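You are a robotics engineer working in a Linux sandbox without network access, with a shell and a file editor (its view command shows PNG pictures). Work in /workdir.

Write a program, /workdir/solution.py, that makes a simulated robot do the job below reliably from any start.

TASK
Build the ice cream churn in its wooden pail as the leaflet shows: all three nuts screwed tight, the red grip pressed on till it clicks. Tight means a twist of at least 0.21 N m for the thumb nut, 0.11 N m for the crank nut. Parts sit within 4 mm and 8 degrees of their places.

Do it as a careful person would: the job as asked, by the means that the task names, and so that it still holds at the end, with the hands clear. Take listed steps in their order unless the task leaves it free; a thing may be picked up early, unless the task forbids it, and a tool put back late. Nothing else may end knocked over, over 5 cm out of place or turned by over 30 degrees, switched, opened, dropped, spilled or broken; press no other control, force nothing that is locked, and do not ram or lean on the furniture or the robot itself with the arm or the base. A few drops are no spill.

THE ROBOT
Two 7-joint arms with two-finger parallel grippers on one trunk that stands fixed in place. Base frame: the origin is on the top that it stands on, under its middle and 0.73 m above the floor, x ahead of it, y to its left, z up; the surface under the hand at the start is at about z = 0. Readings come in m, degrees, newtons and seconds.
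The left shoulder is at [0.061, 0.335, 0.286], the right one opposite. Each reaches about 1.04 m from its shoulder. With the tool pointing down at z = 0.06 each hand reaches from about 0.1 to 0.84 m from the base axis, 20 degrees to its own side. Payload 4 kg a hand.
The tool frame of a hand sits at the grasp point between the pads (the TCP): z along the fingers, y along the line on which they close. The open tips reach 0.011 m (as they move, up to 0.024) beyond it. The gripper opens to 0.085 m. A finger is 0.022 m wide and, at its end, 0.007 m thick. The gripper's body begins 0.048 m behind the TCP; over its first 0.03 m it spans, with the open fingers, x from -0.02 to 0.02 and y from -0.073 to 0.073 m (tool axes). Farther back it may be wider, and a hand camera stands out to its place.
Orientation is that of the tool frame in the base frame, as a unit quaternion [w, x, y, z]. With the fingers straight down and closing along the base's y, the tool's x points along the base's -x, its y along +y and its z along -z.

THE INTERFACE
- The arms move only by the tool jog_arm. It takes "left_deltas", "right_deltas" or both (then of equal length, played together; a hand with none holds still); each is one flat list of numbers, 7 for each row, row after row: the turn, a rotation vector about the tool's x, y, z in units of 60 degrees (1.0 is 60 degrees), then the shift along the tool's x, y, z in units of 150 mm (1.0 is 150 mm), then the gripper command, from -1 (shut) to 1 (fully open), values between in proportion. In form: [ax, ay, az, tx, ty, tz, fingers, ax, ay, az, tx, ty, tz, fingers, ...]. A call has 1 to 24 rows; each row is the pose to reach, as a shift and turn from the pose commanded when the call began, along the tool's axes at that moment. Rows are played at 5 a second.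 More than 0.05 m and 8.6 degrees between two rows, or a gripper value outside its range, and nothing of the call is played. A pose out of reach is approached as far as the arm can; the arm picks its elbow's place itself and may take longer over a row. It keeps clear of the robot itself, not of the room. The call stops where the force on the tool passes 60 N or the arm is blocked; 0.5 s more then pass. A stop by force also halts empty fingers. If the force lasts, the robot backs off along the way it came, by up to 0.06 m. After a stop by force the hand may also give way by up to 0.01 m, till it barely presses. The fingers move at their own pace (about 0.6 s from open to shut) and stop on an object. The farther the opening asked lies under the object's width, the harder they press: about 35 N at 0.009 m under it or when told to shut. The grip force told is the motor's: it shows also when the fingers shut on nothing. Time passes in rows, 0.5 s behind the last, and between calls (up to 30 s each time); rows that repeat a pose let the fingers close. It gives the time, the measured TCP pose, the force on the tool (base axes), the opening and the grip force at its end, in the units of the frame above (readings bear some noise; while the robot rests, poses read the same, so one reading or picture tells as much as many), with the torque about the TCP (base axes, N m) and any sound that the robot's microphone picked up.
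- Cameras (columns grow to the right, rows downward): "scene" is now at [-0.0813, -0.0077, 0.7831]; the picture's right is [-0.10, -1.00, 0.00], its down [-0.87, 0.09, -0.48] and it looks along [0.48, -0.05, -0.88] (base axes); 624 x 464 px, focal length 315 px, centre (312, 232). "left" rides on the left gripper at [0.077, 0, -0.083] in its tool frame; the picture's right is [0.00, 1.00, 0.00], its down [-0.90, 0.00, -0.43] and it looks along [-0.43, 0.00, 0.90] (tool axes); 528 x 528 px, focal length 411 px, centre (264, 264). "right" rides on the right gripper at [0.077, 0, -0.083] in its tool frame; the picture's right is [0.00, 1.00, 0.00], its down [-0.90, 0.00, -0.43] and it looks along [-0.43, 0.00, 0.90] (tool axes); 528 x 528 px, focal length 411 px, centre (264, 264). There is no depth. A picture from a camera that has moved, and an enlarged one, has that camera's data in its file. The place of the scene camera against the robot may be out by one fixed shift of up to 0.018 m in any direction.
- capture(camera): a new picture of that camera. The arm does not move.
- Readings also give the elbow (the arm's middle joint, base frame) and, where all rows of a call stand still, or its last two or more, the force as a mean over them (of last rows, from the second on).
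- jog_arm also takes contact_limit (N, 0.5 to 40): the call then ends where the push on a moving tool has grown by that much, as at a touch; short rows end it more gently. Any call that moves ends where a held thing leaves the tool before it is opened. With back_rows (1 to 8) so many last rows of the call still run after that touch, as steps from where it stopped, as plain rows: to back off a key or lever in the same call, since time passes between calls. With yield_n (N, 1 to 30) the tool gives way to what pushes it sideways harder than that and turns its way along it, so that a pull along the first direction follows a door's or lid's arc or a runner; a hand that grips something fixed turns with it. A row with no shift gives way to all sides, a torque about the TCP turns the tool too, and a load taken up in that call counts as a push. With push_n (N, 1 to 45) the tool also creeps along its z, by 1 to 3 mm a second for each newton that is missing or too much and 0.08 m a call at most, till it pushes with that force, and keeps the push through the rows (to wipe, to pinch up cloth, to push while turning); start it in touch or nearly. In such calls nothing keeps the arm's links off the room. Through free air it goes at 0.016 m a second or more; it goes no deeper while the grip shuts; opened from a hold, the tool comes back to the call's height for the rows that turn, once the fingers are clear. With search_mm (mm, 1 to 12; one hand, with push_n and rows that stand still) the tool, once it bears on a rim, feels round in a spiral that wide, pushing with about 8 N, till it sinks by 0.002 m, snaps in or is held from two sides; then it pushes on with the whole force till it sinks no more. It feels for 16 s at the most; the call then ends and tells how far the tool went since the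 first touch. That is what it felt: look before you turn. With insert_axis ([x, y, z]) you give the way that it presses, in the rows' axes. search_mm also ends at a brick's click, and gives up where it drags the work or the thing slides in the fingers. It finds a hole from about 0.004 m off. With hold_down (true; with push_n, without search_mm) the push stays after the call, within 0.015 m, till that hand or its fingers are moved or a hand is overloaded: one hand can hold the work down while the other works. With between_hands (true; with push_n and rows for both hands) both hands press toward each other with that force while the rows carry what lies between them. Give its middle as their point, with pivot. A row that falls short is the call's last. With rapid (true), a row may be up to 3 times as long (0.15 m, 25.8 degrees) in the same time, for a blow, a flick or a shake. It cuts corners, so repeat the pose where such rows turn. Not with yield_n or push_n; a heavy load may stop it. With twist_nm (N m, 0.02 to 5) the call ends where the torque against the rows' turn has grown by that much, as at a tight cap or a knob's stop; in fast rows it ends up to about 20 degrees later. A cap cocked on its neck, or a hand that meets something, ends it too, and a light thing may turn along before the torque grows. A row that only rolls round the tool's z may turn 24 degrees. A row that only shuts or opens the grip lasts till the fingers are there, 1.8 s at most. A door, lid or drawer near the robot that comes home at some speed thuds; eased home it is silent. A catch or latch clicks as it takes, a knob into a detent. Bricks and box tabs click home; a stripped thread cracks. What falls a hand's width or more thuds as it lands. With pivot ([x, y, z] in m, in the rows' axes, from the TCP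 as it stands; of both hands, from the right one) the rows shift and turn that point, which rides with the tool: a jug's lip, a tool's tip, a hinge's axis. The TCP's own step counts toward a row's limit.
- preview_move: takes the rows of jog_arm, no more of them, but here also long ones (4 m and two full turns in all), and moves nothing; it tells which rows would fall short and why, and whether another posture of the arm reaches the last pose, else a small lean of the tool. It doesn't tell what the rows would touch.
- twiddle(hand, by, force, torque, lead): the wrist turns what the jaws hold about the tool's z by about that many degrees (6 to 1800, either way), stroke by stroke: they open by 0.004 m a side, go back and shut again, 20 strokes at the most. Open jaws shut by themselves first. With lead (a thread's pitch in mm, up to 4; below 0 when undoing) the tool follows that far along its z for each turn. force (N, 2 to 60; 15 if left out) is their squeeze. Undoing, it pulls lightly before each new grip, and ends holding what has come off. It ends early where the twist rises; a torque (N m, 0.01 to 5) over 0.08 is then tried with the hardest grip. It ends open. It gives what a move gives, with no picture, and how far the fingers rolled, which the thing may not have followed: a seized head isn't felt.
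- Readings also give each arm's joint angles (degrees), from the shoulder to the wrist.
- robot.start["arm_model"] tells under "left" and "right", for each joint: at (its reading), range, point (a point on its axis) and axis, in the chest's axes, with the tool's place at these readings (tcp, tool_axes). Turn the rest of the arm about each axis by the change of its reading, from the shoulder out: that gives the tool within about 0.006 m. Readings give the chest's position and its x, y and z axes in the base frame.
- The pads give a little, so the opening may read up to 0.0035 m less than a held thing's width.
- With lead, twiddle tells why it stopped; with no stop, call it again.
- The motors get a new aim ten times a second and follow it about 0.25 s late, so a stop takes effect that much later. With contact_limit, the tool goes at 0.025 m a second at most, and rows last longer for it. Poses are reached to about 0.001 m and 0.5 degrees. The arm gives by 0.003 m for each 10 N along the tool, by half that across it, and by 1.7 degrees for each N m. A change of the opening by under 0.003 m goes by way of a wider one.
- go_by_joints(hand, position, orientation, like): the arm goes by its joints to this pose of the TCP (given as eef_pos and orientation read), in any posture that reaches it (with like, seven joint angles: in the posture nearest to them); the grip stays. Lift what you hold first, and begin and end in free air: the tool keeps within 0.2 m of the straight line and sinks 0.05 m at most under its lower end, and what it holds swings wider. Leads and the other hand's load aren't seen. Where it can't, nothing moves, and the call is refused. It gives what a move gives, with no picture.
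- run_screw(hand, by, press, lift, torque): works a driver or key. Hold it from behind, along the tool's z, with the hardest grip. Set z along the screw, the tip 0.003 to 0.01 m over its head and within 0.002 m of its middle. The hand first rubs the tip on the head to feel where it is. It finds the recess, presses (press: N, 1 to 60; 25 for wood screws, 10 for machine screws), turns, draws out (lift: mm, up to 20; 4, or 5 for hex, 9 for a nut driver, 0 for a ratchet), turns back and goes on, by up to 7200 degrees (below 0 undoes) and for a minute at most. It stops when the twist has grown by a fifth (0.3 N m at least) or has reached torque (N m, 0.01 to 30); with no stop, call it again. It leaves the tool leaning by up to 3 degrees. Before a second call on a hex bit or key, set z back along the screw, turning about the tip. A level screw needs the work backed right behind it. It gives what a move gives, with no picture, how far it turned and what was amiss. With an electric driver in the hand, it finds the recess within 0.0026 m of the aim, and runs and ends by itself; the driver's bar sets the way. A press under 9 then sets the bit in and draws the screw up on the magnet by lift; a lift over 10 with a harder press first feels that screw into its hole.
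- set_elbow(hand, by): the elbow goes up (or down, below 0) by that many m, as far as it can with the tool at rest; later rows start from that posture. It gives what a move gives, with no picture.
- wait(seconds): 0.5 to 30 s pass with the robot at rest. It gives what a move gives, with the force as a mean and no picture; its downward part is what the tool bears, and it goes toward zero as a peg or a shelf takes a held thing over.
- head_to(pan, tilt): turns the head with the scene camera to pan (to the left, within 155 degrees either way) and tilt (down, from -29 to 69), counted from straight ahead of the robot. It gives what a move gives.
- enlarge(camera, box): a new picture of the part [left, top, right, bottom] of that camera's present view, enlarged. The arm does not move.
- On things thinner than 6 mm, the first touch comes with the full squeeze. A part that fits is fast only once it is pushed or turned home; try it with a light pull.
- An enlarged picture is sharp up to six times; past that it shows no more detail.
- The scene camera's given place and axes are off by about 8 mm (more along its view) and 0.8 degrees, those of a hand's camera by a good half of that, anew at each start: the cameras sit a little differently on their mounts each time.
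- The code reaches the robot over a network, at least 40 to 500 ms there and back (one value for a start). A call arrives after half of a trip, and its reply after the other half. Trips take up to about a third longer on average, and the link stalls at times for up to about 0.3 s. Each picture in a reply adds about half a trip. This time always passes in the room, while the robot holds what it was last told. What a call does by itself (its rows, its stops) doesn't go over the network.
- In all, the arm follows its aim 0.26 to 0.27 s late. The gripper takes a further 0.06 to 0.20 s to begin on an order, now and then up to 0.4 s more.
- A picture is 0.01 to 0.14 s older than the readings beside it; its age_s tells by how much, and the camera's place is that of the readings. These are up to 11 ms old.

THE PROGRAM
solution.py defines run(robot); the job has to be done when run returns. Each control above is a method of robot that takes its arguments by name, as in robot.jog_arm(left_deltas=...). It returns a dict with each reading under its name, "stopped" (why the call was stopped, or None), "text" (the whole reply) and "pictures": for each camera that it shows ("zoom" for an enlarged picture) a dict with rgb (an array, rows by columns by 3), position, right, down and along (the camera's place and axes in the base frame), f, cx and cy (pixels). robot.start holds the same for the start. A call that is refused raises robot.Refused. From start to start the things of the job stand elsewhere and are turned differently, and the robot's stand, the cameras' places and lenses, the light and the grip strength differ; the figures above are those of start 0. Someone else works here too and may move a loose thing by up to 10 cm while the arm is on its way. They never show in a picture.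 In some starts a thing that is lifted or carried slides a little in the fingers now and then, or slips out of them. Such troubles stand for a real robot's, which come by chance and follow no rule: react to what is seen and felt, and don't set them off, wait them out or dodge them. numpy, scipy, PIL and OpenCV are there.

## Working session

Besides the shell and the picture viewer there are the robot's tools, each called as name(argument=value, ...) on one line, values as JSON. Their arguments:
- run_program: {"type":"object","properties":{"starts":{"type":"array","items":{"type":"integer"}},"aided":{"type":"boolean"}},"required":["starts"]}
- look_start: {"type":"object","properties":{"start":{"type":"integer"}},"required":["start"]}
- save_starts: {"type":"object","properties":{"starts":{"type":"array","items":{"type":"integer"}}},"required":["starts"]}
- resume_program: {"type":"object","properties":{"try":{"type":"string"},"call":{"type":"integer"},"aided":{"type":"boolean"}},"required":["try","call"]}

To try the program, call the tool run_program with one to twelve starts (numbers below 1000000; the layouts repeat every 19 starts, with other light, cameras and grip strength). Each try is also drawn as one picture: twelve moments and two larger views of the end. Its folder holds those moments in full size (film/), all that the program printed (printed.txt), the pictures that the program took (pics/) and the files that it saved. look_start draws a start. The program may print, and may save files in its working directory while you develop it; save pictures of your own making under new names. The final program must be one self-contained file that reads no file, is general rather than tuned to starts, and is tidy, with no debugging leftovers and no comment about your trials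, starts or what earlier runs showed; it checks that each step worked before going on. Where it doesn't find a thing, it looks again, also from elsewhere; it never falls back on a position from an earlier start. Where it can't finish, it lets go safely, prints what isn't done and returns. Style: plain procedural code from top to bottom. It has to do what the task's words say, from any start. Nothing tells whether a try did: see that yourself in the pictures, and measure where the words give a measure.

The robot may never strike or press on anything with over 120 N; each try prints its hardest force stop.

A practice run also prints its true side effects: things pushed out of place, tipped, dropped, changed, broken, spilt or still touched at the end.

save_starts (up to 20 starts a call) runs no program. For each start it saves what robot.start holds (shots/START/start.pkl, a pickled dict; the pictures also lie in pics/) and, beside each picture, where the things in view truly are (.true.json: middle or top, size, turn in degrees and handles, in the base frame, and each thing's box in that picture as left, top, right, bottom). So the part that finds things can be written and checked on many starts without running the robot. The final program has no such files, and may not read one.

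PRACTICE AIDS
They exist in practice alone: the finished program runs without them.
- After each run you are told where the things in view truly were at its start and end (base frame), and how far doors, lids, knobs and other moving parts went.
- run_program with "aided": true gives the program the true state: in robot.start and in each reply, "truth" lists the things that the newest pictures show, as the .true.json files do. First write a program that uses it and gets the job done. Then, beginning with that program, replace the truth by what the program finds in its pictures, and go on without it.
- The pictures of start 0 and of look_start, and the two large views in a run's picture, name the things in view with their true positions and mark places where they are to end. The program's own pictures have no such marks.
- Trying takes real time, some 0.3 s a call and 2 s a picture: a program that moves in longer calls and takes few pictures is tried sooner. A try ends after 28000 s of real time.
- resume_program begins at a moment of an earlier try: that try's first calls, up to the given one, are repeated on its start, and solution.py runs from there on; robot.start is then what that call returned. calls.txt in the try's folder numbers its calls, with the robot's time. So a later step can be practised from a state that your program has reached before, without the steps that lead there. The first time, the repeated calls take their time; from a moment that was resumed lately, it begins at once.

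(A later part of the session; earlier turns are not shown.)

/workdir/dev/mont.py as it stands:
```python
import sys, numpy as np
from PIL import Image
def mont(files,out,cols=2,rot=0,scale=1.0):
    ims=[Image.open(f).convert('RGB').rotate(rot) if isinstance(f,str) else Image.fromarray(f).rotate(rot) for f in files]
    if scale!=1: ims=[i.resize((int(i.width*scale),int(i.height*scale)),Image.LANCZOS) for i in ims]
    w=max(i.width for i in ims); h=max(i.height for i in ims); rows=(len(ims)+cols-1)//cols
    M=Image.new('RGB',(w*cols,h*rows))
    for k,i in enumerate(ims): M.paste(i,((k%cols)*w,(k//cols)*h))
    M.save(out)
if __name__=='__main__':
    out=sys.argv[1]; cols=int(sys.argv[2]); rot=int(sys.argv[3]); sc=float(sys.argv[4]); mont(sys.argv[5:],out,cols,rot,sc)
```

```bash
cd /workdir; cat src/i_plan.py
```

```text
# ---------------------------------------------------------------- choosing how to move a part

# Where the fingertips hold a part (x, y, z), its width there (all mm), the yaw of the hand, and a cost.
HOLDS = {
    "pail": [(0, 85.4, 72, 9, 0, 0)],
    "pack": [(0, 0, 73, 22, 0, 0), (0, 0, 73, 45.5, 90, 1.5)],
    "can": [(0, 47.4, 94, 3.8, 0, 0)],
    "dasher": [(0, 0, 135, 13.7, 0, 0)],
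    "slat": [(2.5, 0, 80, 5, 0, 0), (2.5, 0, 85, 5, 0, 1.5)],
    "lid": [(0, 0, 19.5, 29.4, 0, 0)],
    "bridge": [(0, 0, 2.5, 38, 0, 0), (36, 0, 2.5, 38, 0, 0.7), (70, 0, 2.5, 38, 0, 2)],
    "thumb nut": [(0, 0, 5, 29.6, 0, 0)],
    "bush": [(0, 0, 13.7, 30, 0, 0), (0, 0, 9, 30, 0, 1)],
    "crank": [(0, 0, 3, 25.8, 0, 0), (32, 0, 2, 17.5, 0, 1.5), (0, 0, 10.5, 27.8, 90, 3)],
    "crank nut": [(0, 0, 5, 28, 0, 0)],
    "grip": [(0, 0, 21, 24.3, 0, 0), (0, 0, 28, 24.3, 0, 1)],
}
# The same for a part that lies anyhow, but with a point on the line on which the pads close.
LINES = {
    "pack": [(0, 0, z, width, yaw, abs(z - 50) / 25) for z in (25, 47, 68) for width, yaw in ((22, 0), (45.5, 90))],
    "can": [(0, 47.4, 99, 3.8, 0, 0)],
    "dasher": [(0, 0, 135, 13.7, 0, 0.5), (0, 0, 105, 13.7, 0, 0)],
    "slat": [(0, 0, z, width, yaw, 0) for z in (12, 45, 65, 82) for width, yaw in ((5, 0), (19.7, 90))],
    "lid": [(0, 0, 22, 29.4, 0, 0)],
    "bridge": [(x, 0, 7.5, 38, 0, x / 40) for x in (0, 36, 70)],
    "thumb nut": [(0, 0, 12, 29.6, 0, 0)],
    "bush": [(0, 0, 16, 30, 0, 0), (0, 0, 3, 18, 0, 0.5)],
    "crank": [(0, 0, 8, 25.8, 0, 0), (32, 0, 4.5, 17.5, 0, 0), (62, 0, 30, 7.9, 0, 2), (62, 0, 30, 7.9, 90, 2)],
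    "crank nut": [(0, 0, 12, 28, 0, 0)],
    "grip": [(0, 0, 30, 24.3, 0, 0)],
}
# The tool's pose in the part's frame as it comes and once it holds, the width held, openings to come with, and a cost.
Grasp = collections.namedtuple("Grasp", "approach hold width gaps cost")
# For each kind: the part that it goes on, its seats there, the height of its foot when seated, the heights over that
# at which it meets the first and the last rim, and how far over the seat it may be let go.
Seat = collections.namedtuple("Seat", "base places height first last drop")
SEATS = {
    "pack": Seat("pail", [pose(yaw=a) @ pose((0.0648, 0, 0), 90) for a in range(30, 360, 60)], 0.012, 0.095, 0.014, 0.02),
    "can": Seat("pail", [pose()], 0.012, 0.095, 0.014, 0.004),
    "dasher": Seat("can", [pose()], 0.016, 0.104, 0.01, 0.0),
    "slat": Seat("dasher", [pose((0.0317, 0, 0)), pose((-0.0317, 0, 0))], 0.02, 0.1, 0.0125, 0.012),
    "lid": Seat("dasher", [pose()], 0.112, 0.09, 0.008, 0.006),
    "bridge": Seat("pail", [pose()], 0.15, 0.052, 0.012, 0.003),
    "thumb nut": Seat("pail", [pose((0.101, 0, 0)), pose((-0.101, 0, 0))], 0.1723, 0.0067, 0.0057, 0.0),
    "bush": Seat("dasher", [pose()], 0.1525, 0.0495, 0.0125, 0.009),
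    "crank": Seat("dasher", [pose()], 0.1715, 0.0305, 0.012, 0.002),
    "crank nut": Seat("dasher", [pose()], 0.1935, 0.0085, 0.007, 0.0),
    "grip": Seat("crank", [pose((0.062, 0, 0))], 0.1805, 0.0375, 0.008, 0.0),
}
PAD_SHIFTS = np.array([(x, 0, z / 2) for x in range(-10, 11) for z in range(-20, 21)]) / 1e3
AWKWARD = 16
CENTRED_BY = {"lid": "can", "bush": "bridge"}


def key_of(T):
    return (np.round(T[:3], 4) + 0.0).tobytes()


def turns_of(kind):
    """The yaws by which a part can be turned and still be held, or seated, in the same way."""
    return range(0, 360, 15 if kind == "dasher" else SYMMETRY.get(kind, 15))


def openings(width, skew=0):
    return [min(width + more + abs(skew) * 0.0006, FULL_GAP) for more in (0.024, 0.014, 0.008)]


@functools.cache
def grasps_of(kind):
    """The ways to hold an upright part. The fingers may come askew to flat sides, and turn the part as they close."""
    grasps, part = {}, [new_thing(kind, np.eye(4))]
    skews = (0, -15, 15, -30, 30) if kind in ("pack", "crank") else (0,)
    for hold, flip, pitch, skew in itertools.product(HOLDS[kind], (0, 180), range(-60, 76, 15), skews):
        x, y, tip, width, yaw, cost = hold
        tips, width = np.array([x, y, max(tip, 1.5 + 11 * abs(np.sin(np.radians(pitch))))]) / 1e3, width / 1e3
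        back, gaps = POINTING_DOWN @ pose((0, 0, -reach_of_tips(width))), openings(width, skew)
        A, G = pose(tips, yaw + flip + skew, pitch) @ back, pose(tips, yaw + flip, pitch) @ back
        if room_of(*hand_shape(gaps[1]), A, part, 0.01) > 0.001:
            for turn in (pose(yaw=spin) for spin in turns_of(kind)):
                grasps[key_of(turn @ A)] = Grasp(turn @ A, turn @ G, width, gaps, cost + abs(skew) / 6)
    return list(grasps.values())


@functools.cache
def pad_contacts(kind):
    """For each way to turn the hand on a part: the fingertips' pose, the width, a cost, and the square millimetres
    of the part that lie between the pads for each of PAD_SHIFTS."""
    contacts = []
    grid = np.stack(np.meshgrid(np.arange(-21, 21) + 0.5, 0, np.arange(-80, 20) / 2 + 0.25, indexing="ij"), -1) / 1e3

    def area(mask):
        return np.lib.stride_tricks.sliding_window_view(mask.reshape(42, 100), (22, 60)).sum((2, 3)).ravel() / 2

    for line, flip, pitch in itertools.product(LINES[kind], (0, 180), range(0, 360, 15)):
        *point, width = np.array(line[:4]) / 1e3
        tips, touch = pose(point, line[4] + flip, pitch) @ POINTING_DOWN, []
        for y in (-width / 2 - 0.002, width / 2 + 0.002):
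            away = distance_to(SHAPES[kind], apply(tips, np.vstack([(0, 0, 0), grid.reshape(-1, 3)]) + (0, y, 0)))
            touch.append(area(away[1:] < away[0] + 0.0003) * (area(away[1:] < away[0] - 0.002) == 0))
        contacts.append((tips, width, line[5], np.min(touch, axis=0)))
    return contacts


def unspin(kind, G):
    """The turn of a round part about its axis that brings the line on which the pads close along y."""
    return pose(yaw=0 if kind in SYMMETRY else 90 - bearing(G[:3, 1]))


def grasps_between(part, rest):
    """The ways to hold the part as it lies and to set it down in that rest, with much of it between the pads."""
    kind, grasps, alone = part["kind"], {}, [new_thing(part["kind"], np.eye(4))]
    for (tips, width, cost, touch), spin in itertools.product(pad_contacts(kind), turns_of(kind)):
        G, back = pose(yaw=spin) @ tips, pose((0, 0, -reach_of_tips(width)))
        ends = part["T"] @ G, rest @ unspin(kind, G) @ G
        if max(T[2, 2] for T in ends) > 0.1 or len(turns_of(kind)) > 2 and abs(ends[0][2, 1]) > 0.14:
            continue
        clear = np.min([pads_height(T @ back, width) + PAD_SHIFTS @ T[2, :3] for T in ends], axis=0) > 0.0003
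        merit = touch * clear - 20 * norm(PAD_SHIFTS)
        for deepest in (0.01, 0.002, -0.005):
            best = np.argmax(merit * (PAD_SHIFTS[:, 2] <= deepest))
            H = G @ pose(PAD_SHIFTS[best]) @ back
            if merit[best] >= 10 and room_of(*hand_shape(openings(width)[1]), H, alone, 0.01) > 0.001:
                grasps[key_of(H)] = Grasp(H, H, width, openings(width), 30 / np.sqrt(touch[best]) + cost)
    return list(grasps.values())


def height_to_clear(thing, T, within):
    """How far the thing at T must rise to be well over all that stands near it."""
    skin, tallest = apply(T, thing["skin"]), 0.0
    low, high = skin.min(0) - within, skin.max(0) + within
    for neighbour in standing(thing):
        points = apply(neighbour["T"], neighbour["skin"])
        near = ((points > low) & (points < high))[:, :2].all(1)
        if near.any() and neighbour["kind"] in SHAPES:
            tallest = max(tallest, points[near, 2].max())
    return tallest + 0.02 - skin[:, 2].min()


def reach_cost(hand, T):
    q = joints_for(hand, T) if T[2, 2] < 0.1 else None
    if q is None or joint_room(hand, q * [0, 0, 0, 1, 0, 0, 0]) < 4:
        return np.inf
    return abs(q[6]) / 150 + (180 - tilt_of(T)) / 24


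def pads_height(T, width):
    """How high the lowest corner of the closed pads is with the tool at T."""
    return apply(T, (0, 0, reach_of_tips(width)))[2] - np.abs(T[2, :2]) @ (0.011, width / 2 + 0.007)


def station(hand, T, gap, others, tops, least, drop=0.0):
    """How the hand can come straight down to T, or to at most drop over it; None if it cannot.

    It starts from as near to the higher of the tops as the arm allows.
    """
    stop = next((h for h in np.arange(0, drop + 1e-6, 0.001) if hand_room(raised(T, h), gap, others, 0.004) >= least), None)
    if stop is None:
        return None
    height, tightest = stop + 0.004, 0.012
    while height < max(tops):
        room = hand_room(raised(T, height), gap, others)
        if room < least:
            return None
        height, tightest = height + max(room, 0.005), min(tightest, room)
    for top in np.linspace(max(tops), tops[0], 1 + int(np.ceil((max(tops) - tops[0]) / 0.03))):
        posture = posture_for(hand, [raised(T, h) for h in np.linspace(stop, top, 4)], gap)
        if posture:
            return dict(gap=gap, top=top, stop=stop, swivel=posture[0],
                        cost=posture[1] + (0.012 - tightest) * 200 + (max(tops) - top) * 40
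                        + stop * 60 + max(stop - 0.011, 0) * 1000)
    return None


def pick_station(hand, part, grasp):
    """The station for taking a part. Where the part itself is in the way, the hand comes the last bit along its axis."""
    T, tops = part["T"] @ grasp.approach, (0.05, max(0.08, height_to_clear(part, part["T"], 0.06)))
    if hand_room(part["T"] @ grasp.hold, grasp.width, standing(part), 0.002) < 0.0005:
        return None
    for gap in grasp.gaps:
        found, lead = station(hand, T, gap, standing(part), tops, 0.002), np.eye(4)
        if found and any(hand_room(raised(T, h), gap, [part]) < 0.001 for h in (0.01, 0.02, 0.035, 0.05)):
            lead = pose((0, 0, -0.05))
            found = station(hand, T @ lead, gap, standing(), tops, 0.002)
        if found:
            eye = eye_of(hand, raised(T @ lead, found["top"]))
            seen = unhidden(eye, outline_of(part), blockers_but(part))
            bumps = sum(apart(T, B) < 0.025 and turn_between(T, B) < 25 for B in world["bumps"])
            cost = (grasp.gaps[0] - gap) * 100 + 6 * (1 - seen.mean()) ** 2 + 8 * bumps
            return dict(found, lead=lead, cost=found["cost"] + cost)
    return None


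def place_station(hand, part, goal, G, width, depth, drop):
    """The station for a part held at G that has to sink by depth from where it can first touch."""
    tops = depth + 0.02, max(0.05, height_to_clear(part, goal, 0.15))
    return station(hand, goal @ G, width + (0.005 if width < 0.01 else 0.008), standing(part), tops, 0.001, drop)


def plan_move(parts, grasps, goals, depth, drop):
    """The easiest way to take one of the parts to one of the goals, which come with costs; or None."""
    reach, stations, options = {}, {}, []

    def quick(hand, T, width):
        key = hand, key_of(T)
        if key not in reach:
            reach[key] = reach_cost(hand, T) if pads_height(T, width) > 0.0002 else np.inf
        return reach[key]

    for hand, grasp, part in itertools.product(HANDS, grasps, parts):
        bias = 0 if hand == "right" else 2 if hand in rig["calibrated"] else 5
        begin = bias + grasp.cost + quick(hand, part["T"] @ grasp.approach, grasp.width)
        spin = unspin(part["kind"], grasp.hold)
        for goal, more in [(goal @ spin, more) for goal, more in goals if begin < np.inf]:
            end = more + quick(hand, raised(goal @ grasp.hold, drop / 2), grasp.width)
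            options += [(begin + end, hand, part, grasp, goal)] * int(end < np.inf)
    best = None
    for bound, hand, part, grasp, goal in sorted(options, key=lambda option: option[0]):
        if best and bound >= best["cost"] - 0.3:
            break
        start, end = (hand, "pick", key_of(part["T"] @ grasp.approach)), (hand, "place", key_of(goal @ grasp.hold))
        if start not in stations and stations.get(end, True):
            stations[start] = pick_station(hand, part, grasp)
        if end not in stations and stations.get(start):
            stations[end] = place_station(hand, part, goal, grasp.hold, grasp.width, depth, drop)
        if stations.get(start) and stations.get(end):
            cost = bound + stations[start]["cost"] + stations[end]["cost"]
            if not best or cost < best["cost"]:
                best = dict(cost=cost, hand=hand, part=part, grasp=grasp, goal=goal, pick=stations[start],
                            place=stations[end])
    return best


def base_of(kind):
    return things(SEATS[kind].base, "placed")[0]


def free_seats(kind):
    """The seats of this kind that are still empty, the one nearest to the right arm's foot first."""
    base = base_of(kind)["T"]
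    seats = [pose((*base[:2, 3], SEATS[kind].height), yaw_of(base)) @ seat for seat in SEATS[kind].places]
    seats = [S for S in seats if all(norm(S[:2, 3] - t["T"][:2, 3]) > 0.025 for t in things(kind, "placed"))]
    seats.sort(key=lambda S: norm(S[:2, 3] - rig["arm"]["right"]["shoulder"][:2]))
    return seats[::-1] if kind == "slat" else seats


def outward_at(place, hand="right"):
    return bearing(place - rig["arm"][hand]["shoulder"])


def hand_over(place, width, roll):
    """The right tool's pose with the fingertips at that place, rolled clockwise."""
    return pose(place + UP * reach_of_tips(width), outward_at(place) + 180 - roll) @ POINTING_DOWN


def plan_seating(kind, parts):
    seat = free_seats(kind)[0]
    goals = [(seat @ pose(yaw=turn), 0) for turn in ((0, 180) if kind == "crank" else turns_of(kind))]
    if kind == "dasher":
        goals = [(goal, abs(wrap(yaw_of(goal) - outward_at(seat[:3, 3]), 180)) / 45) for goal, _ in goals]
    return plan_move(parts, grasps_of(kind), goals, SEATS[kind].first, SEATS[kind].drop)


def room_for_nuts(T):
    """How much room the right hand has to turn the thumb nuts of a pail at T, up to what is ample."""
    postures = [joints_for("right", hand_over(apply(T @ stud, (0, 0, 0.173)), 0.03, roll))
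                for stud in SEATS["thumb nut"].places for roll in (-100, 0, 100)]
    return min([0.045] + [-1 if q is None else arm_room("right", q, 0.043) for q in postures])


def plan_sliding(pail):
    """A short slide of the pail that gives the hand more room at its nuts, if that is needed; or None."""
    now, goals = room_for_nuts(pail["T"]), []
    for way, length, turn in itertools.product(range(0, 360, 20), (0.02, 0.04), (-22, -11, 0, 11, 22)) if now < 0.04 else ():
        goal = shifted(pail["T"], length * about("z", way)[:, 0]) @ pose(yaw=turn)
        room = room_for_nuts(goal)
        steps = (blend(pail["T"], goal, share) for share in (1, 0.7, 0.4))
        if room > now + 0.008 and all(room_of(PAIL, pail["skin"], T, standing(pail), 0.02) > 0.01 for T in steps):
            goals.append((goal, (0.045 - room) * 400 + length * 20 + abs(turn) / 30))
    return plan_move([pail], [g for g in grasps_of("pail") if tilt_of(g.hold) > 145], goals, 0, 0) if goals else None


def free_slots():
    slots = [holder["T"] @ slot for holder in things("holder") for slot in HOLDER_SLOTS]
    return [S for S in slots if all(apart(S, slat["T"]) > 0.01 for slat in things("slat", "loose"))]


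def outside_field(places):
    """How far the places lie outside the stretch of table on which the parts were found; below zero inside."""
    sides = ConvexHull(world["field"]).equations
    return (places[..., :2] @ sides[:, :2].T + sides[:, 2]).max(-1)


def free_spots(part, reserved=()):
    """Roomy places among those of the parts, easy for the right arm and away from the reserved shapes; best first."""
    cells = lattice(world["field"].mean(0), 0.5, 0.025, 0.01)
    cells = cells[outside_field(cells) < 0]
    shapes = blockers_but(part) + [(t["solids"], t["T"]) for t in reserved]
    room = np.min([distance_to(solids, apply(inverse(T), cells + UP * height))
                   for solids, T in shapes for height in (0, 0.1)], axis=0)
    stretch = norm(cells[:, :2] - rig["arm"]["right"]["shoulder"][:2])
    merit = np.minimum(room, 0.14) - 0.3 * np.maximum(np.abs(stretch - 0.45) - 0.12, 0)
    merit, spots = merit + 0.01 * rig["dice"].random(len(cells)), []
    merit[norm(cells - middle_of(part)) < 0.05] -= 0.05
    for _ in range(8):
        spots.append(cells[merit.argmax()] * (1, 1, 0))
        merit[norm(cells - spots[-1]) < 0.07] = -9
    return spots


def effort_to_raise(part, lying):
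    """A function that tells how hard the part is to take and stand upright if it lies like that at a given pose."""
    grasps = [g for g in grasps_between(dict(part, T=lying), np.eye(4)) if tilt_of(g.hold) > 115]
    grasps = sorted(grasps, key=lambda g: g.cost + abs(tilt_of(lying @ g.hold) - tilt_of(g.hold)) / 15)[:8]

    def effort(T):
        here, part["T"] = part["T"], T
        costs = [(reach_cost(hand, T @ g.hold) + (180 - tilt_of(g.hold)) / 12 + 3 * (hand == "left"), hand, g)
                 for hand in HANDS for g in grasps]
        stations = ((cost, pick_station(hand, part, grasp)) for cost, hand, grasp in costs if cost < np.inf)
        least = next((cost + at["cost"] for cost, at in stations if at), 30)
        part["T"] = here
        return least

    return effort


def plan_setting_down(part, reserved=()):
    """A move that stands the part upright in a free place or, failing that, lays a fallen one on its side; or None."""
    kind, others, fallen = part["kind"], standing(part) + list(reserved), tilt_of(part["T"]) > 10
    spots = [(pose(spot, yaw), k / 2) for k, spot in enumerate(free_spots(part, reserved)) for yaw in range(0, 360, 30)]
    sides = [rest @ pose(yaw=turn) for rest in rests_of(kind) for turn in ((0,) if kind == "crank" else (0, 180))
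             if fallen and 50 < tilt_of(rest) < 130 and apply(rest, part["skin"])[:, 2].max() < 0.1]
    for rest in [np.eye(4)] + sorted(sides, key=lambda side: abs(tilt_of(side) - 90) > 15):
        upright, in_holder = tilt_of(rest) < 1, kind == "slat" and tilt_of(rest) < 1
        goals = [(S @ rest, cost) for S, cost in spots if room_of(part["solids"], part["skin"], S @ rest, others, 0.02) > 0.015]
        goals = [(slot, 0) for slot in free_slots()] if in_holder else goals
        grasps = grasps_between(part, rest) + (grasps_of(kind) if upright and not fallen else [])
        plan = plan_move([part], grasps, goals, 0.02 * in_holder, 0)
        if plan and not upright:
            effort = effort_to_raise(part, rest)
            plan = plan_move([part], grasps, [(T, cost + effort(T)) for T, cost in goals], 0, 0)
        if plan:
            return plan
    return None


def ways_into_the_open(part):
    """Short slides, as lists of poses, away from what stands round the part; first those after which it can be gripped."""
    here, others, ways = part["T"], standing(part) + [new_thing("robot", np.eye(4), solids=fixed_robot())], []
    turns = range(-90, 91, 30) if lies_rolled(part) else (0,)
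    for direction, length, turn in itertools.product(range(0, 360, 20), (0.035, 0.07), turns):
        shift = length * about("z", direction)[:, 0]
        way = [shifted(spun(part, here, share * turn), share * shift) for share in np.linspace(0, 1, 7)]
        rooms = [room_of(part["solids"], part["skin"], T, others, 0.08) for T in way]
        if min(rooms) > min(rooms[0], 0.003) - 0.001:
            ways.append((rooms[-1] - 0.5 * max(outside_field(middle_of(part) + shift), 0) - abs(turn) / 9000, way))
    effort = effort_to_raise(part, here)
    return sorted([way for _, way in sorted(ways, key=lambda entry: -entry[0])[:60]], key=lambda way: effort(way[-1]))


def lies_rolled(part):
    return part["kind"] == "can" and 60 < tilt_of(part["T"]) < 120


def plan_dragging(part):
    """How the fingertips can press on a part that cannot be gripped, and draw it into the open; or None.

    They come closed, but straddle a can that lies on its side, so that it cannot roll away and can be turned.
    """
    inner, others = apply(part["T"], inner_points(part["kind"])), standing(part)
    gap, spot = 0.076 * lies_rolled(part), inner.mean(0)
    if gap:
        tips = [pose(middle_of(part), bearing(part["T"][:3, 2]) + flip, 0, lean) @ pose((along, 0, 0.03))
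                for flip in (0, 180) for lean in (0, -12, 12, -24, 24) for along in (0, -0.025, 0.025)]
    else:
        spot[2] = inner[norm((inner - spot)[:, :2]) < 0.014, 2].max(initial=0) + 0.002
        tips = [pose(spot, yaw, pitch) @ pose((-0.011 * np.sign(pitch), 0, 0))
                for yaw in range(0, 360, 20) for pitch in (0, -20, 20, -40, 40, 55)]
    poses = [T @ POINTING_DOWN @ pose((0, 0, -reach_of_tips(gap))) for T in tips]
    options = [(reach_cost(hand, T) + 3 * (hand == "left"), hand, T) for hand in HANDS for T in poses
               if min(hand_room(raised(T, h), gap, [part]) for h in (0.008, 0.02, 0.05)) > 0 and hand_room(T, gap, others) > 0.003]
    for slide in ways_into_the_open(part)[:20]:
        for cost, hand, T in sorted(options, key=lambda option: option[0]):
            way = [P @ inverse(part["T"]) @ T for P in slide]
            if cost < np.inf and all(hand_room(P, gap, others) > 0.003 for P in way) and posture_for(hand, way, gap):
                at = station(hand, T, gap, others, (0.05, 0.1), 0.003)
                if at:
                    return dict(at, hand=hand, way=way)
    return None


def way_down(hand, part, goal):
    """The goal, turned to where the hand can most easily set down what it holds, and its station; or None."""
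    G, options = inverse(part["in_hand"]), []
    for yaw in range(0, 360, 30):
        T = spun(part, goal, yaw)
        if yaw == 0 or room_of(part["solids"], part["skin"], T, standing(part), 0.02) > 0.01:
            cost = reach_cost(hand, T @ G) if pads_height(T @ G, part["width"]) > 0 else np.inf
            at = cost < np.inf and place_station(hand, part, T, G, part["width"], 0.02, 0)
            options += [(cost + at["cost"], T, at)] if at else []
    return min(options, key=lambda option: option[0])[1:] if options else None


def ways_to_take(part):
    """In how many ways a hand can take the upright part, counted up to three."""
    ways = (pick_station(hand, part, grasp) for hand in HANDS for grasp in sorted(grasps_of(part["kind"]), key=lambda g: g.cost)
            if reach_cost(hand, part["T"] @ grasp.approach) < np.inf)
    return len(list(itertools.islice(filter(None, ways), 3)))


def shut_in_by(kind):
    """A loose part that would be hard to take once the next seat of this kind is filled, or None."""
    everything, seat = world["things"], free_seats(kind)[0]
    for part in things(state="loose"):
        if part["kind"] != kind or PARTS[kind] > 1:
            if norm(part["T"][:2, 3] - seat[:2, 3]) < 0.22 and not part.get("tried early"):
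                world["things"] = everything + [new_thing(kind, seat, "placed")]
                after = ways_to_take(part)
                world["things"] = everything
                if after < 3 and after < ways_to_take(part):
                    part["tried early"] = True
                    return part
    return None


def plan_clearing(part, reserved=()):
    """A move that sets the part down in a free place, or else the one that most keeps the hand from it; or None."""
    plan, everything = plan_setting_down(part, reserved), world["things"]
    movable = [t for t in standing(part) if can_be_taken(t) and apart(t["T"], part["T"]) < 0.25]
    if plan or not movable or len(reserved) == 2:
        return plan
    world["things"] = [t for t in everything if not any(t is m for m in movable)]
    plan = plan_setting_down(part)
    world["things"] = everything
    if plan is None or pick_station(plan["hand"], part, plan["grasp"]):
        return None
    T, gap = part["T"] @ plan["grasp"].approach, plan["pick"]["gap"]
    blocker = min(movable, key=lambda t: min(hand_room(raised(T, h), gap, [t], 0.05) for h in (0, 0.02, 0.04, 0.07)))
    return plan_clearing(blocker, (*reserved, new_thing("hand", T, solids=hand_solids(gap))))
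```

```bash
cd /workdir; cat src/a_head.py src/b_parts.py src/e_robot.py; sed -n 300,322p src/j_build.py
```

```text
"""Builds the ice cream churn in its pail, step by step as the leaflet shows.

Lengths are in metres and angles in degrees. A pose is a 4 x 4 matrix in the base frame.
"""
import collections
import functools
import itertools

import cv2
import numpy as np
from scipy.ndimage import gaussian_filter
from scipy.optimize import least_squares
from scipy.spatial import ConvexHull
from scipy.spatial.transform import Rotation

# ---------------------------------------------------------------- poses

UP = np.array([0.0, 0.0, 1.0])


def pose(position=(0, 0, 0), yaw=0.0, pitch=0.0, roll=0.0):
    T = np.eye(4)
    T[:3, :3] = Rotation.from_euler("ZYX", [yaw, pitch, roll], degrees=True).as_matrix()
    T[:3, 3] = position
    return T


def twist(x):
    """The pose made of the shift x[:3] and the rotation vector x[3:] (radians)."""
    T = np.eye(4)
    T[:3, :3] = Rotation.from_rotvec(x[3:6]).as_matrix()
    T[:3, 3] = x[:3]
    return T


def inverse(T):
    return np.linalg.inv(T)


def apply(T, points):
    return np.asarray(points, float) @ T[:3, :3].T + T[:3, 3]


def shifted(T, by):
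    out = T.copy()
    out[:3, 3] += by
    return out


def raised(T, height):
    return shifted(T, height * UP)


def norm(v):
    return np.linalg.norm(v, axis=-1)


def wrap(angle, period=360.0):
    return (angle + period / 2) % period - period / 2


def bearing(v):
    return float(np.degrees(np.arctan2(v[1], v[0])))


def yaw_of(T):
    return bearing(T[:3, 0])


def tilt_of(T):
    return float(np.degrees(np.arccos(np.clip(T[2, 2], -1, 1))))


def turn_between(A, B):
    return float(np.degrees(Rotation.from_matrix(A[:3, :3].T @ B[:3, :3]).magnitude()))


def apart(A, B):
    return float(norm(A[:3, 3] - B[:3, 3]))


# ---------------------------------------------------------------- the parts
# Sizes are written in millimetres. A part's frame is at the middle of its foot, z up.
# show names the edges that pictures are expected to have: top, bottom, sides, hole's top, hole's low end.


def box(x, y, length, width, z0, z1, show="tbs"):
    return dict(kind="box", x=x / 1e3, y=y / 1e3, a=length / 2e3, b=width / 2e3, z0=z0 / 1e3, z1=z1 / 1e3, show=show)


def drum(x, y, across, z0, z1, show="tbs", bore=0.0, top=None):
    return dict(kind="drum", x=x / 1e3, y=y / 1e3, r=across / 2e3, top=(top or across) / 2e3, bore=bore / 2e3,
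                z0=z0 / 1e3, z1=z1 / 1e3, show=show)


PAIL = [drum(0, 0, 179.5, 0, 92, "th", bore=162), drum(0, 0, 170, 0, 12, ""), drum(0, 0, 107, 12, 26, "thl", bore=100)]
for side in (-1, 1):
    PAIL += [box(101 * side, 0, 23, 37.3, 0, 149.8), drum(101 * side, 0, 7.8, 149.8, 177, "bs"),
             drum(101 * side, 0, 7.8, 177, 178.3, "t", top=5.8)]
DASHER = [drum(0, 0, 14, 8, 154, "ts"), box(0, 0, 11, 7, 154, 170.5, "sb"), drum(0, 0, 5.6, 170.5, 184.5, "s"),
          drum(0, 0, 5.6, 184.5, 186, "t", top=4), box(0, 0, 10, 90, 0, 8.3),
          box(0, 0, 38, 10, 65, 74, "t"), box(0, 0, 38, 10, 0, 16, "")]
for side in (-1, 1):
    DASHER += [box(31.7 * side, 0, 25.8, 14, 64.5, 74.5), box(31.7 * side, 0, 25.8, 14, 0, 16.5, "ts")]
SHAPES = {
    "pail": PAIL,
    "pack": [box(0, 0, 44.6, 20.6, 0, 90), drum(0, 0, 14, 90, 95)],
    "can": [drum(0, 0, 96.6, 4, 108.3, "tbshl", bore=93), drum(0, 0, 96.6, 0, 4, "b")],
    "dasher": DASHER,
    "holder": [box(0, 0, 48, 80, 0, 28.3)],
    "slat": [box(0, 0, 19.7, 4.2, 0, 92)],
    "lid": [drum(0, 0, 106, 0, 11), drum(0, 0, 29.7, 11, 27, "tbsh", bore=15.5)],
    "bridge": [box(0, 0, 240, 37.7, 0, 15), drum(0, 0, 21.4, 15, 15, "t"),
               drum(101, 0, 9.4, 15, 15, "t"), drum(-101, 0, 9.4, 15, 15, "t")],
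    "thumb nut": [drum(0, 0, 28.9, 5.8, 18.2, "tbsh", bore=9), drum(0, 0, 16, 0, 5.8, "bsl", bore=9)],
    "bush": [drum(0, 0, 29.9, 12.7, 19, "tbsh", bore=15), drum(0, 0, 18, 0, 12.7, "bs", bore=15)],
    "crank": [box(0, 0, 27.8, 25.7, 0, 15.5), box(43.6, 0, 59.4, 17.5, 0, 9), box(0, 0, 12, 8, 15.5, 15.5, "t"),
              drum(62, 0, 7.9, 9, 45, "bs"), drum(62, 0, 7.9, 45, 46, "t", top=5.5)],
    "crank nut": [drum(0, 0, 27.4, 5.8, 18.8), drum(0, 0, 26, 18.8, 21.8, "t", top=22),
                  drum(0, 0, 22, 21.8, 24, "", top=11), drum(0, 0, 16, 0, 5.8, "bsl", bore=6)],
    "grip": [drum(0, 0, 17.3, 0, 24, "bs", top=24), drum(0, 0, 24, 24, 37.3, "ts"),
             drum(0, 0, 24, 37.3, 42.7, "ts", top=20), drum(0, 0, 20, 42.7, 45.8, "", top=10)],
    "rack": [box(0, 0, 192, 48.5, 0, 33)] + [box(x, 0, 3, 10, 33, 101, "s") for x in range(-80, 81, 32)],
    "mould": [drum(0, 0, 23, 0, 50, "bs", top=36), drum(0, 0, 42, 50, 53, "t"), drum(0, 0, 38, 53, 76, "tsh", bore=32)],
}


def reach_of_tips(gap):
    """How far the fingertips lie beyond the TCP at this opening."""
    return 0.024 - 0.0572 * (0.9945 - np.sqrt(1 - (gap / 0.1144 - 0.1045) ** 2))


def hand_solids(gap):
    """The gripper and wrist in the tool frame; the pads come first."""
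    g, t = gap * 500, reach_of_tips(gap) * 1000
    solids = [box(0, side * (g + 3.5), 22, 7, t - 38, t) for side in (-1, 1)]
    for side in (-1, 1):
        elbow = 48 - 0.35 * g
        solids += [box(0, side * (g + 11), 22, 8, t - 40, t - 6), box(0, side * (g + 19.5), 36, 33, t - 58, t - 39),
                   box(0, side * (g + 3 + elbow / 2), 38, elbow, -50, t - 58)]
    return solids + [box(0, 0, 40, 128 + 0.6 * g, -104, -48), drum(0, 0, 78, -260, -103),
                     box(-45, 0, 23, 40, -121, -85), box(82, 0, 37, 27, -121, -86), box(50, 0, 30, 12, -128, -104),
                     box(55, 0, 50, 96, -173, -145)]


# ---------------------------------------------------------------- the robot

HANDS = ("right", "left")
FULL_GAP = 0.0854
POINTING_DOWN = pose(pitch=180)
CAMERA_MOUNT = pose((0.0771, 0, -0.0836), pitch=-25.5) @ pose(yaw=90)
TRUNK = [drum(0, 0, 104, 0, 90), box(-18, 0, 190, 54, 85, 127)]
POLE = np.array([[-0.244 * (z - 0.09), 0, z, 0.02 if z < 0.72 else 0.11] for z in np.arange(0.1, 0.85, 0.03)])

rig = {}
world = {}


class Trouble(Exception):
    """A step did not work; the caller may look again and repeat it."""


def call(name, **arguments):
    try:
        reply = getattr(rig["robot"], name)(**arguments)
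    except rig["robot"].Refused as refusal:
        say("   refused", name, arguments.get("hand"), np.round(arguments.get("like", [])), [reading(h, "joint angles").round() for h in HANDS], str(refusal)[:80])  #DBG
        raise Trouble(f"{name} was refused: {refusal}")
    if "left_eef_pos" in reply:
        rig["now"] = reply
    world["clicked"] |= "snap" in reply["text"]
    trace(name, arguments, reply)  #DBG
    return reply


def reading(hand, name):
    return np.array(rig["now"][hand + "_" + name], float)


def read_pose(hand):
    w, x, y, z = reading(hand, "orientation")
    T = pose(reading(hand, "eef_pos"))
    T[:3, :3] = Rotation.from_quat([x, y, z, w]).as_matrix()
    return T


def tool(hand):
    """The tool's pose, as the hand's camera last bore it out."""
    return read_pose(hand) @ rig["trim"][hand]


def gap_of(hand):
    return float(reading(hand, "finger_gap"))


def blend(A, B, share):
    """The pose that share of the way from A to B."""
    spin = Rotation.from_matrix(A[:3, :3].T @ B[:3, :3]).as_rotvec()
    return shifted(A @ twist(np.r_[0, 0, 0, spin * share]), (B - A)[:3, 3] * share)


def aim_of(hand):
    """The pose that the arm is told to hold. Each move ends a little off it, so one reading counts in part."""
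    told, seen = rig["aim"][hand], tool(hand)
    if told is None or apart(told, seen) > 0.002 or turn_between(told, seen) > 1:
        return seen
    return blend(told, seen, 0.4)


def jog(hand, targets, gap=None, step=0.045, turn=8.0, rest=0, **options):
    """Moves the tool in straight lines through the poses; gap is the opening asked of the fingers."""
    if gap is not None:
        rig["gap"][hand] = gap
    fingers = float(np.clip(2 * rig["gap"][hand] / FULL_GAP - 1, -1, 1))
    origin = last = aim_of(hand)
    way = []
    for target in targets:
        count = max(1, int(np.ceil(apart(last, target) / step)), int(np.ceil(turn_between(last, target) / turn)))
        way += [blend(last, target, k / count) for k in range(1, count + 1)]
        last = target
    way += [last] * rest
    while True:
        rows = [inverse(origin) @ T for T in way[:24]]
        flat = [float(v) for T in rows for v in
                (*Rotation.from_matrix(T[:3, :3]).as_rotvec(degrees=True) / 60, *T[:3, 3] / 0.15, fingers)]
        reply = call("jog_arm", **{hand + "_deltas": np.round(flat, 6).tolist()}, **options)
        if len(way) <= 24 or reply["stopped"]:
            break
        origin, way = way[23], way[24:]
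    if targets:
        rig["aim"][hand] = None if reply["stopped"] or {"push_n", "yield_n"} & set(options) else last
    return reply


def set_fingers(hand, gap):
    return jog(hand, [], gap, rest=1)


def learn_arms(start):
    chest = np.array(start["chest position"])
    rig["arm"] = {}
    for hand in HANDS:
        model = start["arm_model"][hand]
        points = np.array(model["point"]) + chest
        shoulder = np.r_[points[0, :2], points[1, 2]]
        rig["arm"][hand] = dict(shoulder=shoulder, sense=np.sign(model["axis"][0][2]), limits=np.array(model["range"]),
                                lengths=norm(np.diff([points[1], points[3], points[5], model["tcp"] + chest], axis=0)))


def about(axis, angle):
    c, s = np.cos(np.radians(angle)), np.sin(np.radians(angle))
    return np.array([[c, -s, 0], [s, c, 0], [0, 0, 1]] if axis == "z" else [[c, 0, s], [0, 1, 0], [-s, 0, c]])


def zyz_angles(R):
    """The turns about z, y and z that make up R, with the last kept within a quarter turn."""
    last = wrap(np.degrees(np.arctan2(R[2, 1], -R[2, 0])), 180) if np.hypot(R[2, 0], R[2, 1]) > 1e-6 else 0.0
    R = R @ about("z", -last)
    return np.degrees(np.arctan2(-R[0, 1], R[1, 1])), np.degrees(np.arctan2(-R[2, 0], R[2, 2])), last


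def forward(hand, q):
    """The tool's pose and the places of shoulder, elbow and wrist at these joint angles."""
    arm = rig["arm"][hand]
    k = arm["sense"]
    R, joints = about("z", k * q[0]), [arm["shoulder"]]
    for length, bend, roll in zip(arm["lengths"], q[1::2], q[2::2]):
        R = R @ about("y", bend) @ about("z", -k * roll)
        joints.append(joints[-1] + length * R[:, 2])
    T = np.eye(4)
    T[:3, :3], T[:3, 3] = R @ about("z", 180), joints[3]
    return T, np.array(joints[:3])


def joints_for(hand, T, swivel=0.0):
    """Joint angles that reach T with the elbow up, swung out by swivel; None if there are none."""
    arm = rig["arm"][hand]
    upper, fore, wrist_to_tcp = arm["lengths"]
    line = T[:3, 3] - wrist_to_tcp * T[:3, 2] - arm["shoulder"]
    span = norm(line)
    if not upper - fore < span < upper + fore:
        return None
    bend = np.degrees(np.arccos((span ** 2 - upper ** 2 - fore ** 2) / (2 * upper * fore)))
    lift = np.degrees(np.arccos((span ** 2 + upper ** 2 - fore ** 2) / (2 * upper * span)))
    R = (about("z", bearing(line)) @ about("y", np.degrees(np.arccos(line[2] / span))) @ about("z", swivel)
         @ about("y", -lift))
    a1, a2, a3 = zyz_angles(R)
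    a7, a6, a5 = zyz_angles(((R @ about("y", bend)).T @ T[:3, :3] @ about("z", 180)).T)
    k = arm["sense"]
    return np.array([k * a1, a2, -k * a3, bend, k * a5, -a6, k * a7])


def joint_room(hand, q):
    """How many degrees the tightest joint is from the end of its travel."""
    limits = rig["arm"][hand]["limits"] + np.array([[0, 0]] * 3 + [[10, 2.5]] + [[0, 0]] * 3)
    return float(min((q - limits[:, 0]).min(), (limits[:, 1] - q).min()))


def arm_balls(hand, q):
    """Balls (x, y, z, radius) that cover the upper arm, the forearm and the wrist."""
    T, (shoulder, elbow, wrist) = forward(hand, q)
    links = ((shoulder, elbow, 9, 0.06), (elbow, wrist, 8, 0.052), (wrist, T[:3, 3] - 0.24 * T[:3, 2], 2, 0.045))
    return np.vstack([np.c_[np.linspace(a, b, n), np.full(n, r)] for a, b, n, r in links])


def column_of(hand):
    x, y, z = rig["arm"][hand]["shoulder"] * 1000
    return [drum(x, y, 98, 0, z), drum(x, y, 120, z - 55, z + 50)]


def fixed_robot():
    return TRUNK + column_of("left") + column_of("right")


def other(hand):
    return HANDS[1 - HANDS.index(hand)]


# ---------------------------------------------------------------- pictures


def camera_pose(picture):
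    u, _, vt = np.linalg.svd(np.c_[picture["right"], picture["down"], picture["along"]])
    T = pose(picture["position"])
    T[:3, :3] = u @ vt
    return T


def take(camera, window=None):
    """A new picture, or an enlarged part of one, with its camera's true pose."""
    if window is None:
        picture = call("capture", camera=camera)["pictures"][camera]
    else:
        picture = call("enlarge", camera=camera, box=[int(v) for v in window])["pictures"]["zoom"]
    given = camera_pose(picture)
    view = dict(camera=camera, rgb=np.asarray(picture["rgb"], np.uint8), given=given, pose=given @ rig["mount"][camera],
                f=picture["f"], centre=np.array([picture["cx"], picture["cy"]]) - 0.5, cache={}, fingers=[],
                zoom=picture["f"] / rig["lens"][camera]["f"])
    if camera in HANDS:
        view["tool"] = given @ inverse(CAMERA_MOUNT)
        view["fingers"] = [(hand_solids(gap_of(camera))[:9], view["tool"])]
        rig["trim"][camera] = inverse(read_pose(camera)) @ view["tool"]
        if rig["held"][camera]:
            rig["held"][camera]["T"] = view["tool"] @ rig["held"][camera]["in_hand"]
    keep_view(view)  #DBG
    return view


def eye_of(hand, T, gap=None):
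    """The view, without a picture, that the hand's camera has with the tool at T; with a gap, past the fingers."""
    fingers = [] if gap is None else [(hand_solids(gap)[:9], T)]
    return dict(rig["lens"][hand], pose=T @ CAMERA_MOUNT @ rig["mount"][hand], fingers=fingers)


def take_close(hand, points):
    """A picture of the hand's camera, enlarged as far as it keeps these points in."""
    eye = eye_of(hand, tool(hand))
    pixels = project(eye, points)[0]
    full = eye["rgb"].shape[0]
    low, high = np.clip(pixels.min(0) - 6, 0, full), np.clip(pixels.max(0) + 6, 0, full)
    size = int(max((high - low).max(), full / 4))
    if size > 0.85 * full:
        return take(hand)
    corner = np.clip((low + high - size) // 2, 0, full - size)
    return take(hand, [*corner, *(corner + size)])


def connect(robot):
    start = robot.start
    rig.clear()
    rig.update(robot=robot, now=start, gap={}, aim=dict.fromkeys(HANDS), trim={}, mount={}, lens={}, held={},
               grey={}, dice=np.random.default_rng(0))
    world.update(things=[], views=[], bumps=[], clicked=False)
    for camera, picture in start["pictures"].items():
        rig["lens"][camera] = dict(f=picture["f"], centre=np.array([picture["cx"], picture["cy"]]) - 0.5,
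                                   rgb=np.asarray(picture["rgb"]))
        rig["mount"][camera] = np.eye(4)
    for hand in HANDS:
        rig["gap"][hand], rig["trim"][hand], rig["held"][hand] = FULL_GAP, np.eye(4), None
    learn_arms(start)


        give_up_place(part)


def way_into_can(T):
    """Poses that dip two of the dasher's four feet into the can and then the other two; at T they are level with its rim."""
    steps = [(5, 1, -1), (0, 1, -1), (0, 1, -1), (0, 1, 1), (0, 1, 1), (-6, 0.5, 1), (-12, 0, 0)]
    return [T @ twist(np.array([0.0011 * side, 0.0011 * side, height / 1e3, -0.06 * lean, 0.06 * lean, 0]))
            for height, lean, side in steps]


def put_in(plan):
    """Carries the held part over its seat, looks at both, lowers it, lets go, and checks how it sits."""
    hand, part, at = plan["hand"], plan["part"], plan["place"]
    kind, pail = part["kind"], things("pail")[0]
    base, seat = base_of(kind), SEATS[kind]
    on_base = inverse(plan["base pose"]) @ plan["goal"]

    def goal():
        G = base["T"] @ on_base
        return G if kind in SYMMETRY else shifted(plan["goal"], (G - plan["goal"])[:3, 3])

    def target(height):
        return raised(goal(), height) @ inverse(part["in_hand"])
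```

```bash
cd /workdir; ls runs | tail -5; ls runs/* -d | tail -12; cat dev/L.sh; cat dev/lib.py; cat dev/mk.py; cat dev/ed.py
```

```text
041_start121
041_start122
041_start123
041_start127
041_start132
runs/040_start106
runs/040_start107
runs/040_start109
runs/040_start110
runs/040_start98
runs/041_start114
runs/041_start118
runs/041_start121
runs/041_start122
runs/041_start123
runs/041_start127
runs/041_start132
L () 
{ 
    awk -v a=$2 -v b=$3 '{n=substr($1,2)+0; if (n>=a && n<=b) print}' runs/$1/log.txt | grep -vE "STATE|FOUND|refit (pack|thumb|holder|pail)" | sed -E 's/^\[([0-9]+) [0-9]+s\]/\1/; s/ypr//g; s/np.float64//g; s/; the commanded pose.*//' | tr -s ' ' | cut -c1-${4:-150}
}
import pickle,sys,glob,json,time,os
import numpy as np
for f in sorted(glob.glob('/workdir/src/*.py')): exec(compile(open(f).read(),f,'exec'))
sys.path.insert(0,'/workdir/dev')
from mont import mont
def say(*a): print(*a)
def load(f):
    v=pickle.load(open(f,'rb'))
    if v['rgb'].ndim<3: v['rgb']=cv2.imdecode(v['rgb'],1)
    return v
def views_of(d): return [load(f) for f in sorted(glob.glob(f'/workdir/runs/{d}/v*.pkl'))]
NAMES={'churn pail':'pail','freezer pack':'pack','scraper slat':'slat','churn can':'can','churn dasher':'dasher','can lid':'lid','churn bridge':'bridge','bearing bush':'bush','churn crank':'crank','thumb nut':'thumb nut','crank nut':'crank nut','crank grip':'grip'}
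def truth_of(s):
    out={}
    for d in glob.glob('/workdir/shots/*'):
        if int(d.split('/')[-1])%19!=s%19: continue
        for f in glob.glob(d+'/pics/*.true.json'):
            for t in json.load(open(f))['things']:
                if t['name'] in NAMES:
                    k=NAMES[t['name']]; T=pose((*t['centre'][:2],t['foot_top_z'][0]),t['yaw'])
                    if k=='crank': T=T@pose((-0.0297,0,0))
                    out[(k,tuple(t['centre']))]=(k,T)
    return list(out.values())
def start_of(s):
    class R: start=pickle.load(open(f'/workdir/shots/{s%19}/start.pkl','rb')); Refused=RuntimeError
    connect(R); return R
def show(T): return f"{(T[:3,3]*1e3).round(1)} ypr {Rotation.from_matrix(T[:3,:3]).as_euler('ZYX',degrees=True).round(1)}"
def overlay(view,items,blockers=(),spacing=0.002,scale=1,colour=(255,0,255)):
    im=cv2.resize(view['rgb'],None,fx=scale,fy=scale,interpolation=cv2.INTER_CUBIC).copy()
    for solids,T in items:
        P,_=visible_edges(view,solids,T,blockers,spacing)
        for u in project(view,apply(T,P))[0]: cv2.circle(im,tuple(int(round(x)) for x in (u+0.5)*scale-0.5),0,colour,-1)
    return im
def state_of(run,n=None):
    s=int(run.split('start')[1]); start_of(s)
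    f=sorted(glob.glob(f'/workdir/runs/{run}/s0*.pkl'))[-1] if n is None else f'/workdir/runs/{run}/s{n:04d}.pkl'
    r,w=pickle.load(open(f,'rb')); rig.update(r); world.update(w); world.setdefault('bumps',[])
def view_of(run,n,things_too=True):
    v=load(f'/workdir/runs/{run}/v{n:04d}.pkl')
    if things_too: world['things']=[new_thing(k,T,s,so) for k,s,T,so in v['things']]
    rig['now']=v['now']; return v
"mk.py RUN:N ... : build a solution that resumes at whichever of these states matches, and goes on with the job"
import sys,os
L=[(a.split(':')[0],int(a.split(':')[1])) for a in sys.argv[1:]]
open('/workdir/dev/x_auto.py','w').write(open('/workdir/dev/xr.py').read()+f'''
def run(robot):
    L={L!r}
    def off(e):
        now=pickle.load(open(f'/workdir/runs/{{e[0]}}/s{{e[1]:04d}}.pkl','rb'))[0]['now']
        return sum(np.abs(np.array(now[h+'_joint angles'])-robot.start[h+'_joint angles']).sum() for h in HANDS)
    r,n=min(L,key=off); resume(robot,r,n); say('RESUMED',r,n)
    TEST['t0']=rig['now']['time']
    try:
        build(); print('The churn is built.')
    except Trouble as trouble:
        print(f"Not finished ({{trouble}}):", ", ".join(left_to_do()))
    clear_hands(); say('END')
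''')
os.system('python3 /workdir/dev/build.py /workdir/dev/x_auto.py')
import os
def _p(f): return f if os.path.exists(f) else f'/workdir/src/{f}.py'
def sub(f,a,b,n=1):
    f=_p(f); s=open(f).read(); assert s.count(a)>=1,(f,a); open(f,'w').write(s.replace(a,b) if n==0 else s.replace(a,b,n))
def between(f,a,b,new):
    f=_p(f); s=open(f).read(); i=s.index(a); j=s.index(b,i) if b else len(s); open(f,'w').write(s[:i]+new+s[j:])
```

```bash
cd /workdir; . dev/L.sh; L 041_start118 395 470 190
```

```text
398 < jog_arm {'yield_n': 2, 'twist_nm': 0.27} stopped in row 4 (right hand): the torque grew by the amount asked
398 stroke 0 0.27 p [ 89.9 -67.5 197.4] [ 90. -67.8 197.4] turned 14 True F [-0.8 0.2 0.1] Mz -0.22 q [-50. 80.]
402 < jog_arm {'yield_n': 2, 'twist_nm': 0.27} stopped in row 6 (right hand): the torque grew by the amount asked
402 stroke 0 0.27 p [ 89.5 -67.6 196.6] [ 89.9 -67.9 196.5] turned 19 True F [-0.9 -0.4 0.3] Mz -0.09 q [-49. 76.]
408 seated v 408 [-0.2 0. 0.4] [0. 0.1 0. ] 1.0
408 PLAN bush right 6.4 at [146.7 367.3 0. ] [0. 0. 0.] grasp [ 5.9 -1.6 36.5] [165. -15. 0.] to [187.3 -52.7 152.5] [80.1 0. 0. ] (54, 73, 0, 0, 3.1) (38, 70, 2, 0, 1.5)
413 refit bush v 413 [ 0.42 -0.66] 0.0 sup 0.98 seen 1.0
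414 lower 73 ends [-0.8 1.5 1. ] F [ 0.5 0.7 -0.7] False
415 refit bush v 415 [ 0.01 -0.32] 0.0 sup 0.98 seen 1.0
416 closed gap 29.2 force 32.2 [1. 1.1 0.3] [-0. 0.4 -0.1]
419 in hand v 419 [-0. -0. -0.1] [0. 0. 0.] 1.0
421 in hand v 421 [-0.1 -0. -0. ] [ 0. 0. -0.] 0.99
422 lower 58 ends [-1. 0.1 -0.2] F [-0.2 -0.1 -1.4] False
422 short -0.2
425 seated v 425 [-0.3 0.5 -0.7] [ 0. -0.1 -0.1] 1.0
425 refit bush v 425 [-0.43 0.06] 0.0 sup 1.0 seen 0.61
431 refit dasher v 427 [0.17 0.97] -0.3 sup 0.85 seen 0.16
431 turn dasher v 427 -12
431 refit dasher v 427 [0.12 0.09] 0.1 sup 0.84 seen 0.16
431 PLAN crank right 5.4 at [ 143.6 -398.9 0. ] [-66.1 0. 0. ] grasp [44.1 -0. 28. ] [180. -30. 0.] to [188.1 -51.6 171.5] [52.8 0. 0. ] (42, 80, 0, 0, 1.4) (26, 50, 0, 0, 0.0)
437 refit crank v 437 [1.41 0.41] 0.2 sup 0.98 seen 1.0
437 refit crank nut v 437 [ 1.12 -0.69] 0.0 sup 0.93 seen 1.0
438 lower 80 ends [0. 0. 0.3] F [ 0.5 0.1 -0.1] False
439 refit crank v 439 [-0.16 0.34] -0.0 sup 1.0 seen 1.0
440 closed gap 17.9 force 32.7 [-0.2 0.1 0.7] [-0.2 0.1 0.1]
445 in hand v 445 [ 0.1 -0. 0.1] [-0. 0. -0.] 0.95
447 in hand v 447 [ 0.1 -0. 0.1] [-0. 0. -0.] 0.99
448 < jog_arm {'contact_limit': 6} stopped in row 22 (right hand): the force on the tool changed by as much as was asked
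448 lower 43 ends [ 0.5 -0. 9.1] F [-0.1 -2.3 1. ] True
449 in hand v 449 [ 0. -0. -4.1] [ 0. 0. -0.] 0.89
449 SLID
449 short 2.7
452 seated v 452 [ 0.3 0.4 -1.4] [-0.4 0.1 0.1] 0.58
452 TROUBLE the crank is not where it was
460 hint crank 0.57 [214.7 -17.8 164.9] [-140.7 84.4 66.7]
466 close crank v 462 0.63 [217.2 -15.4 165.9] [-99.2 81.5 108. ]
```

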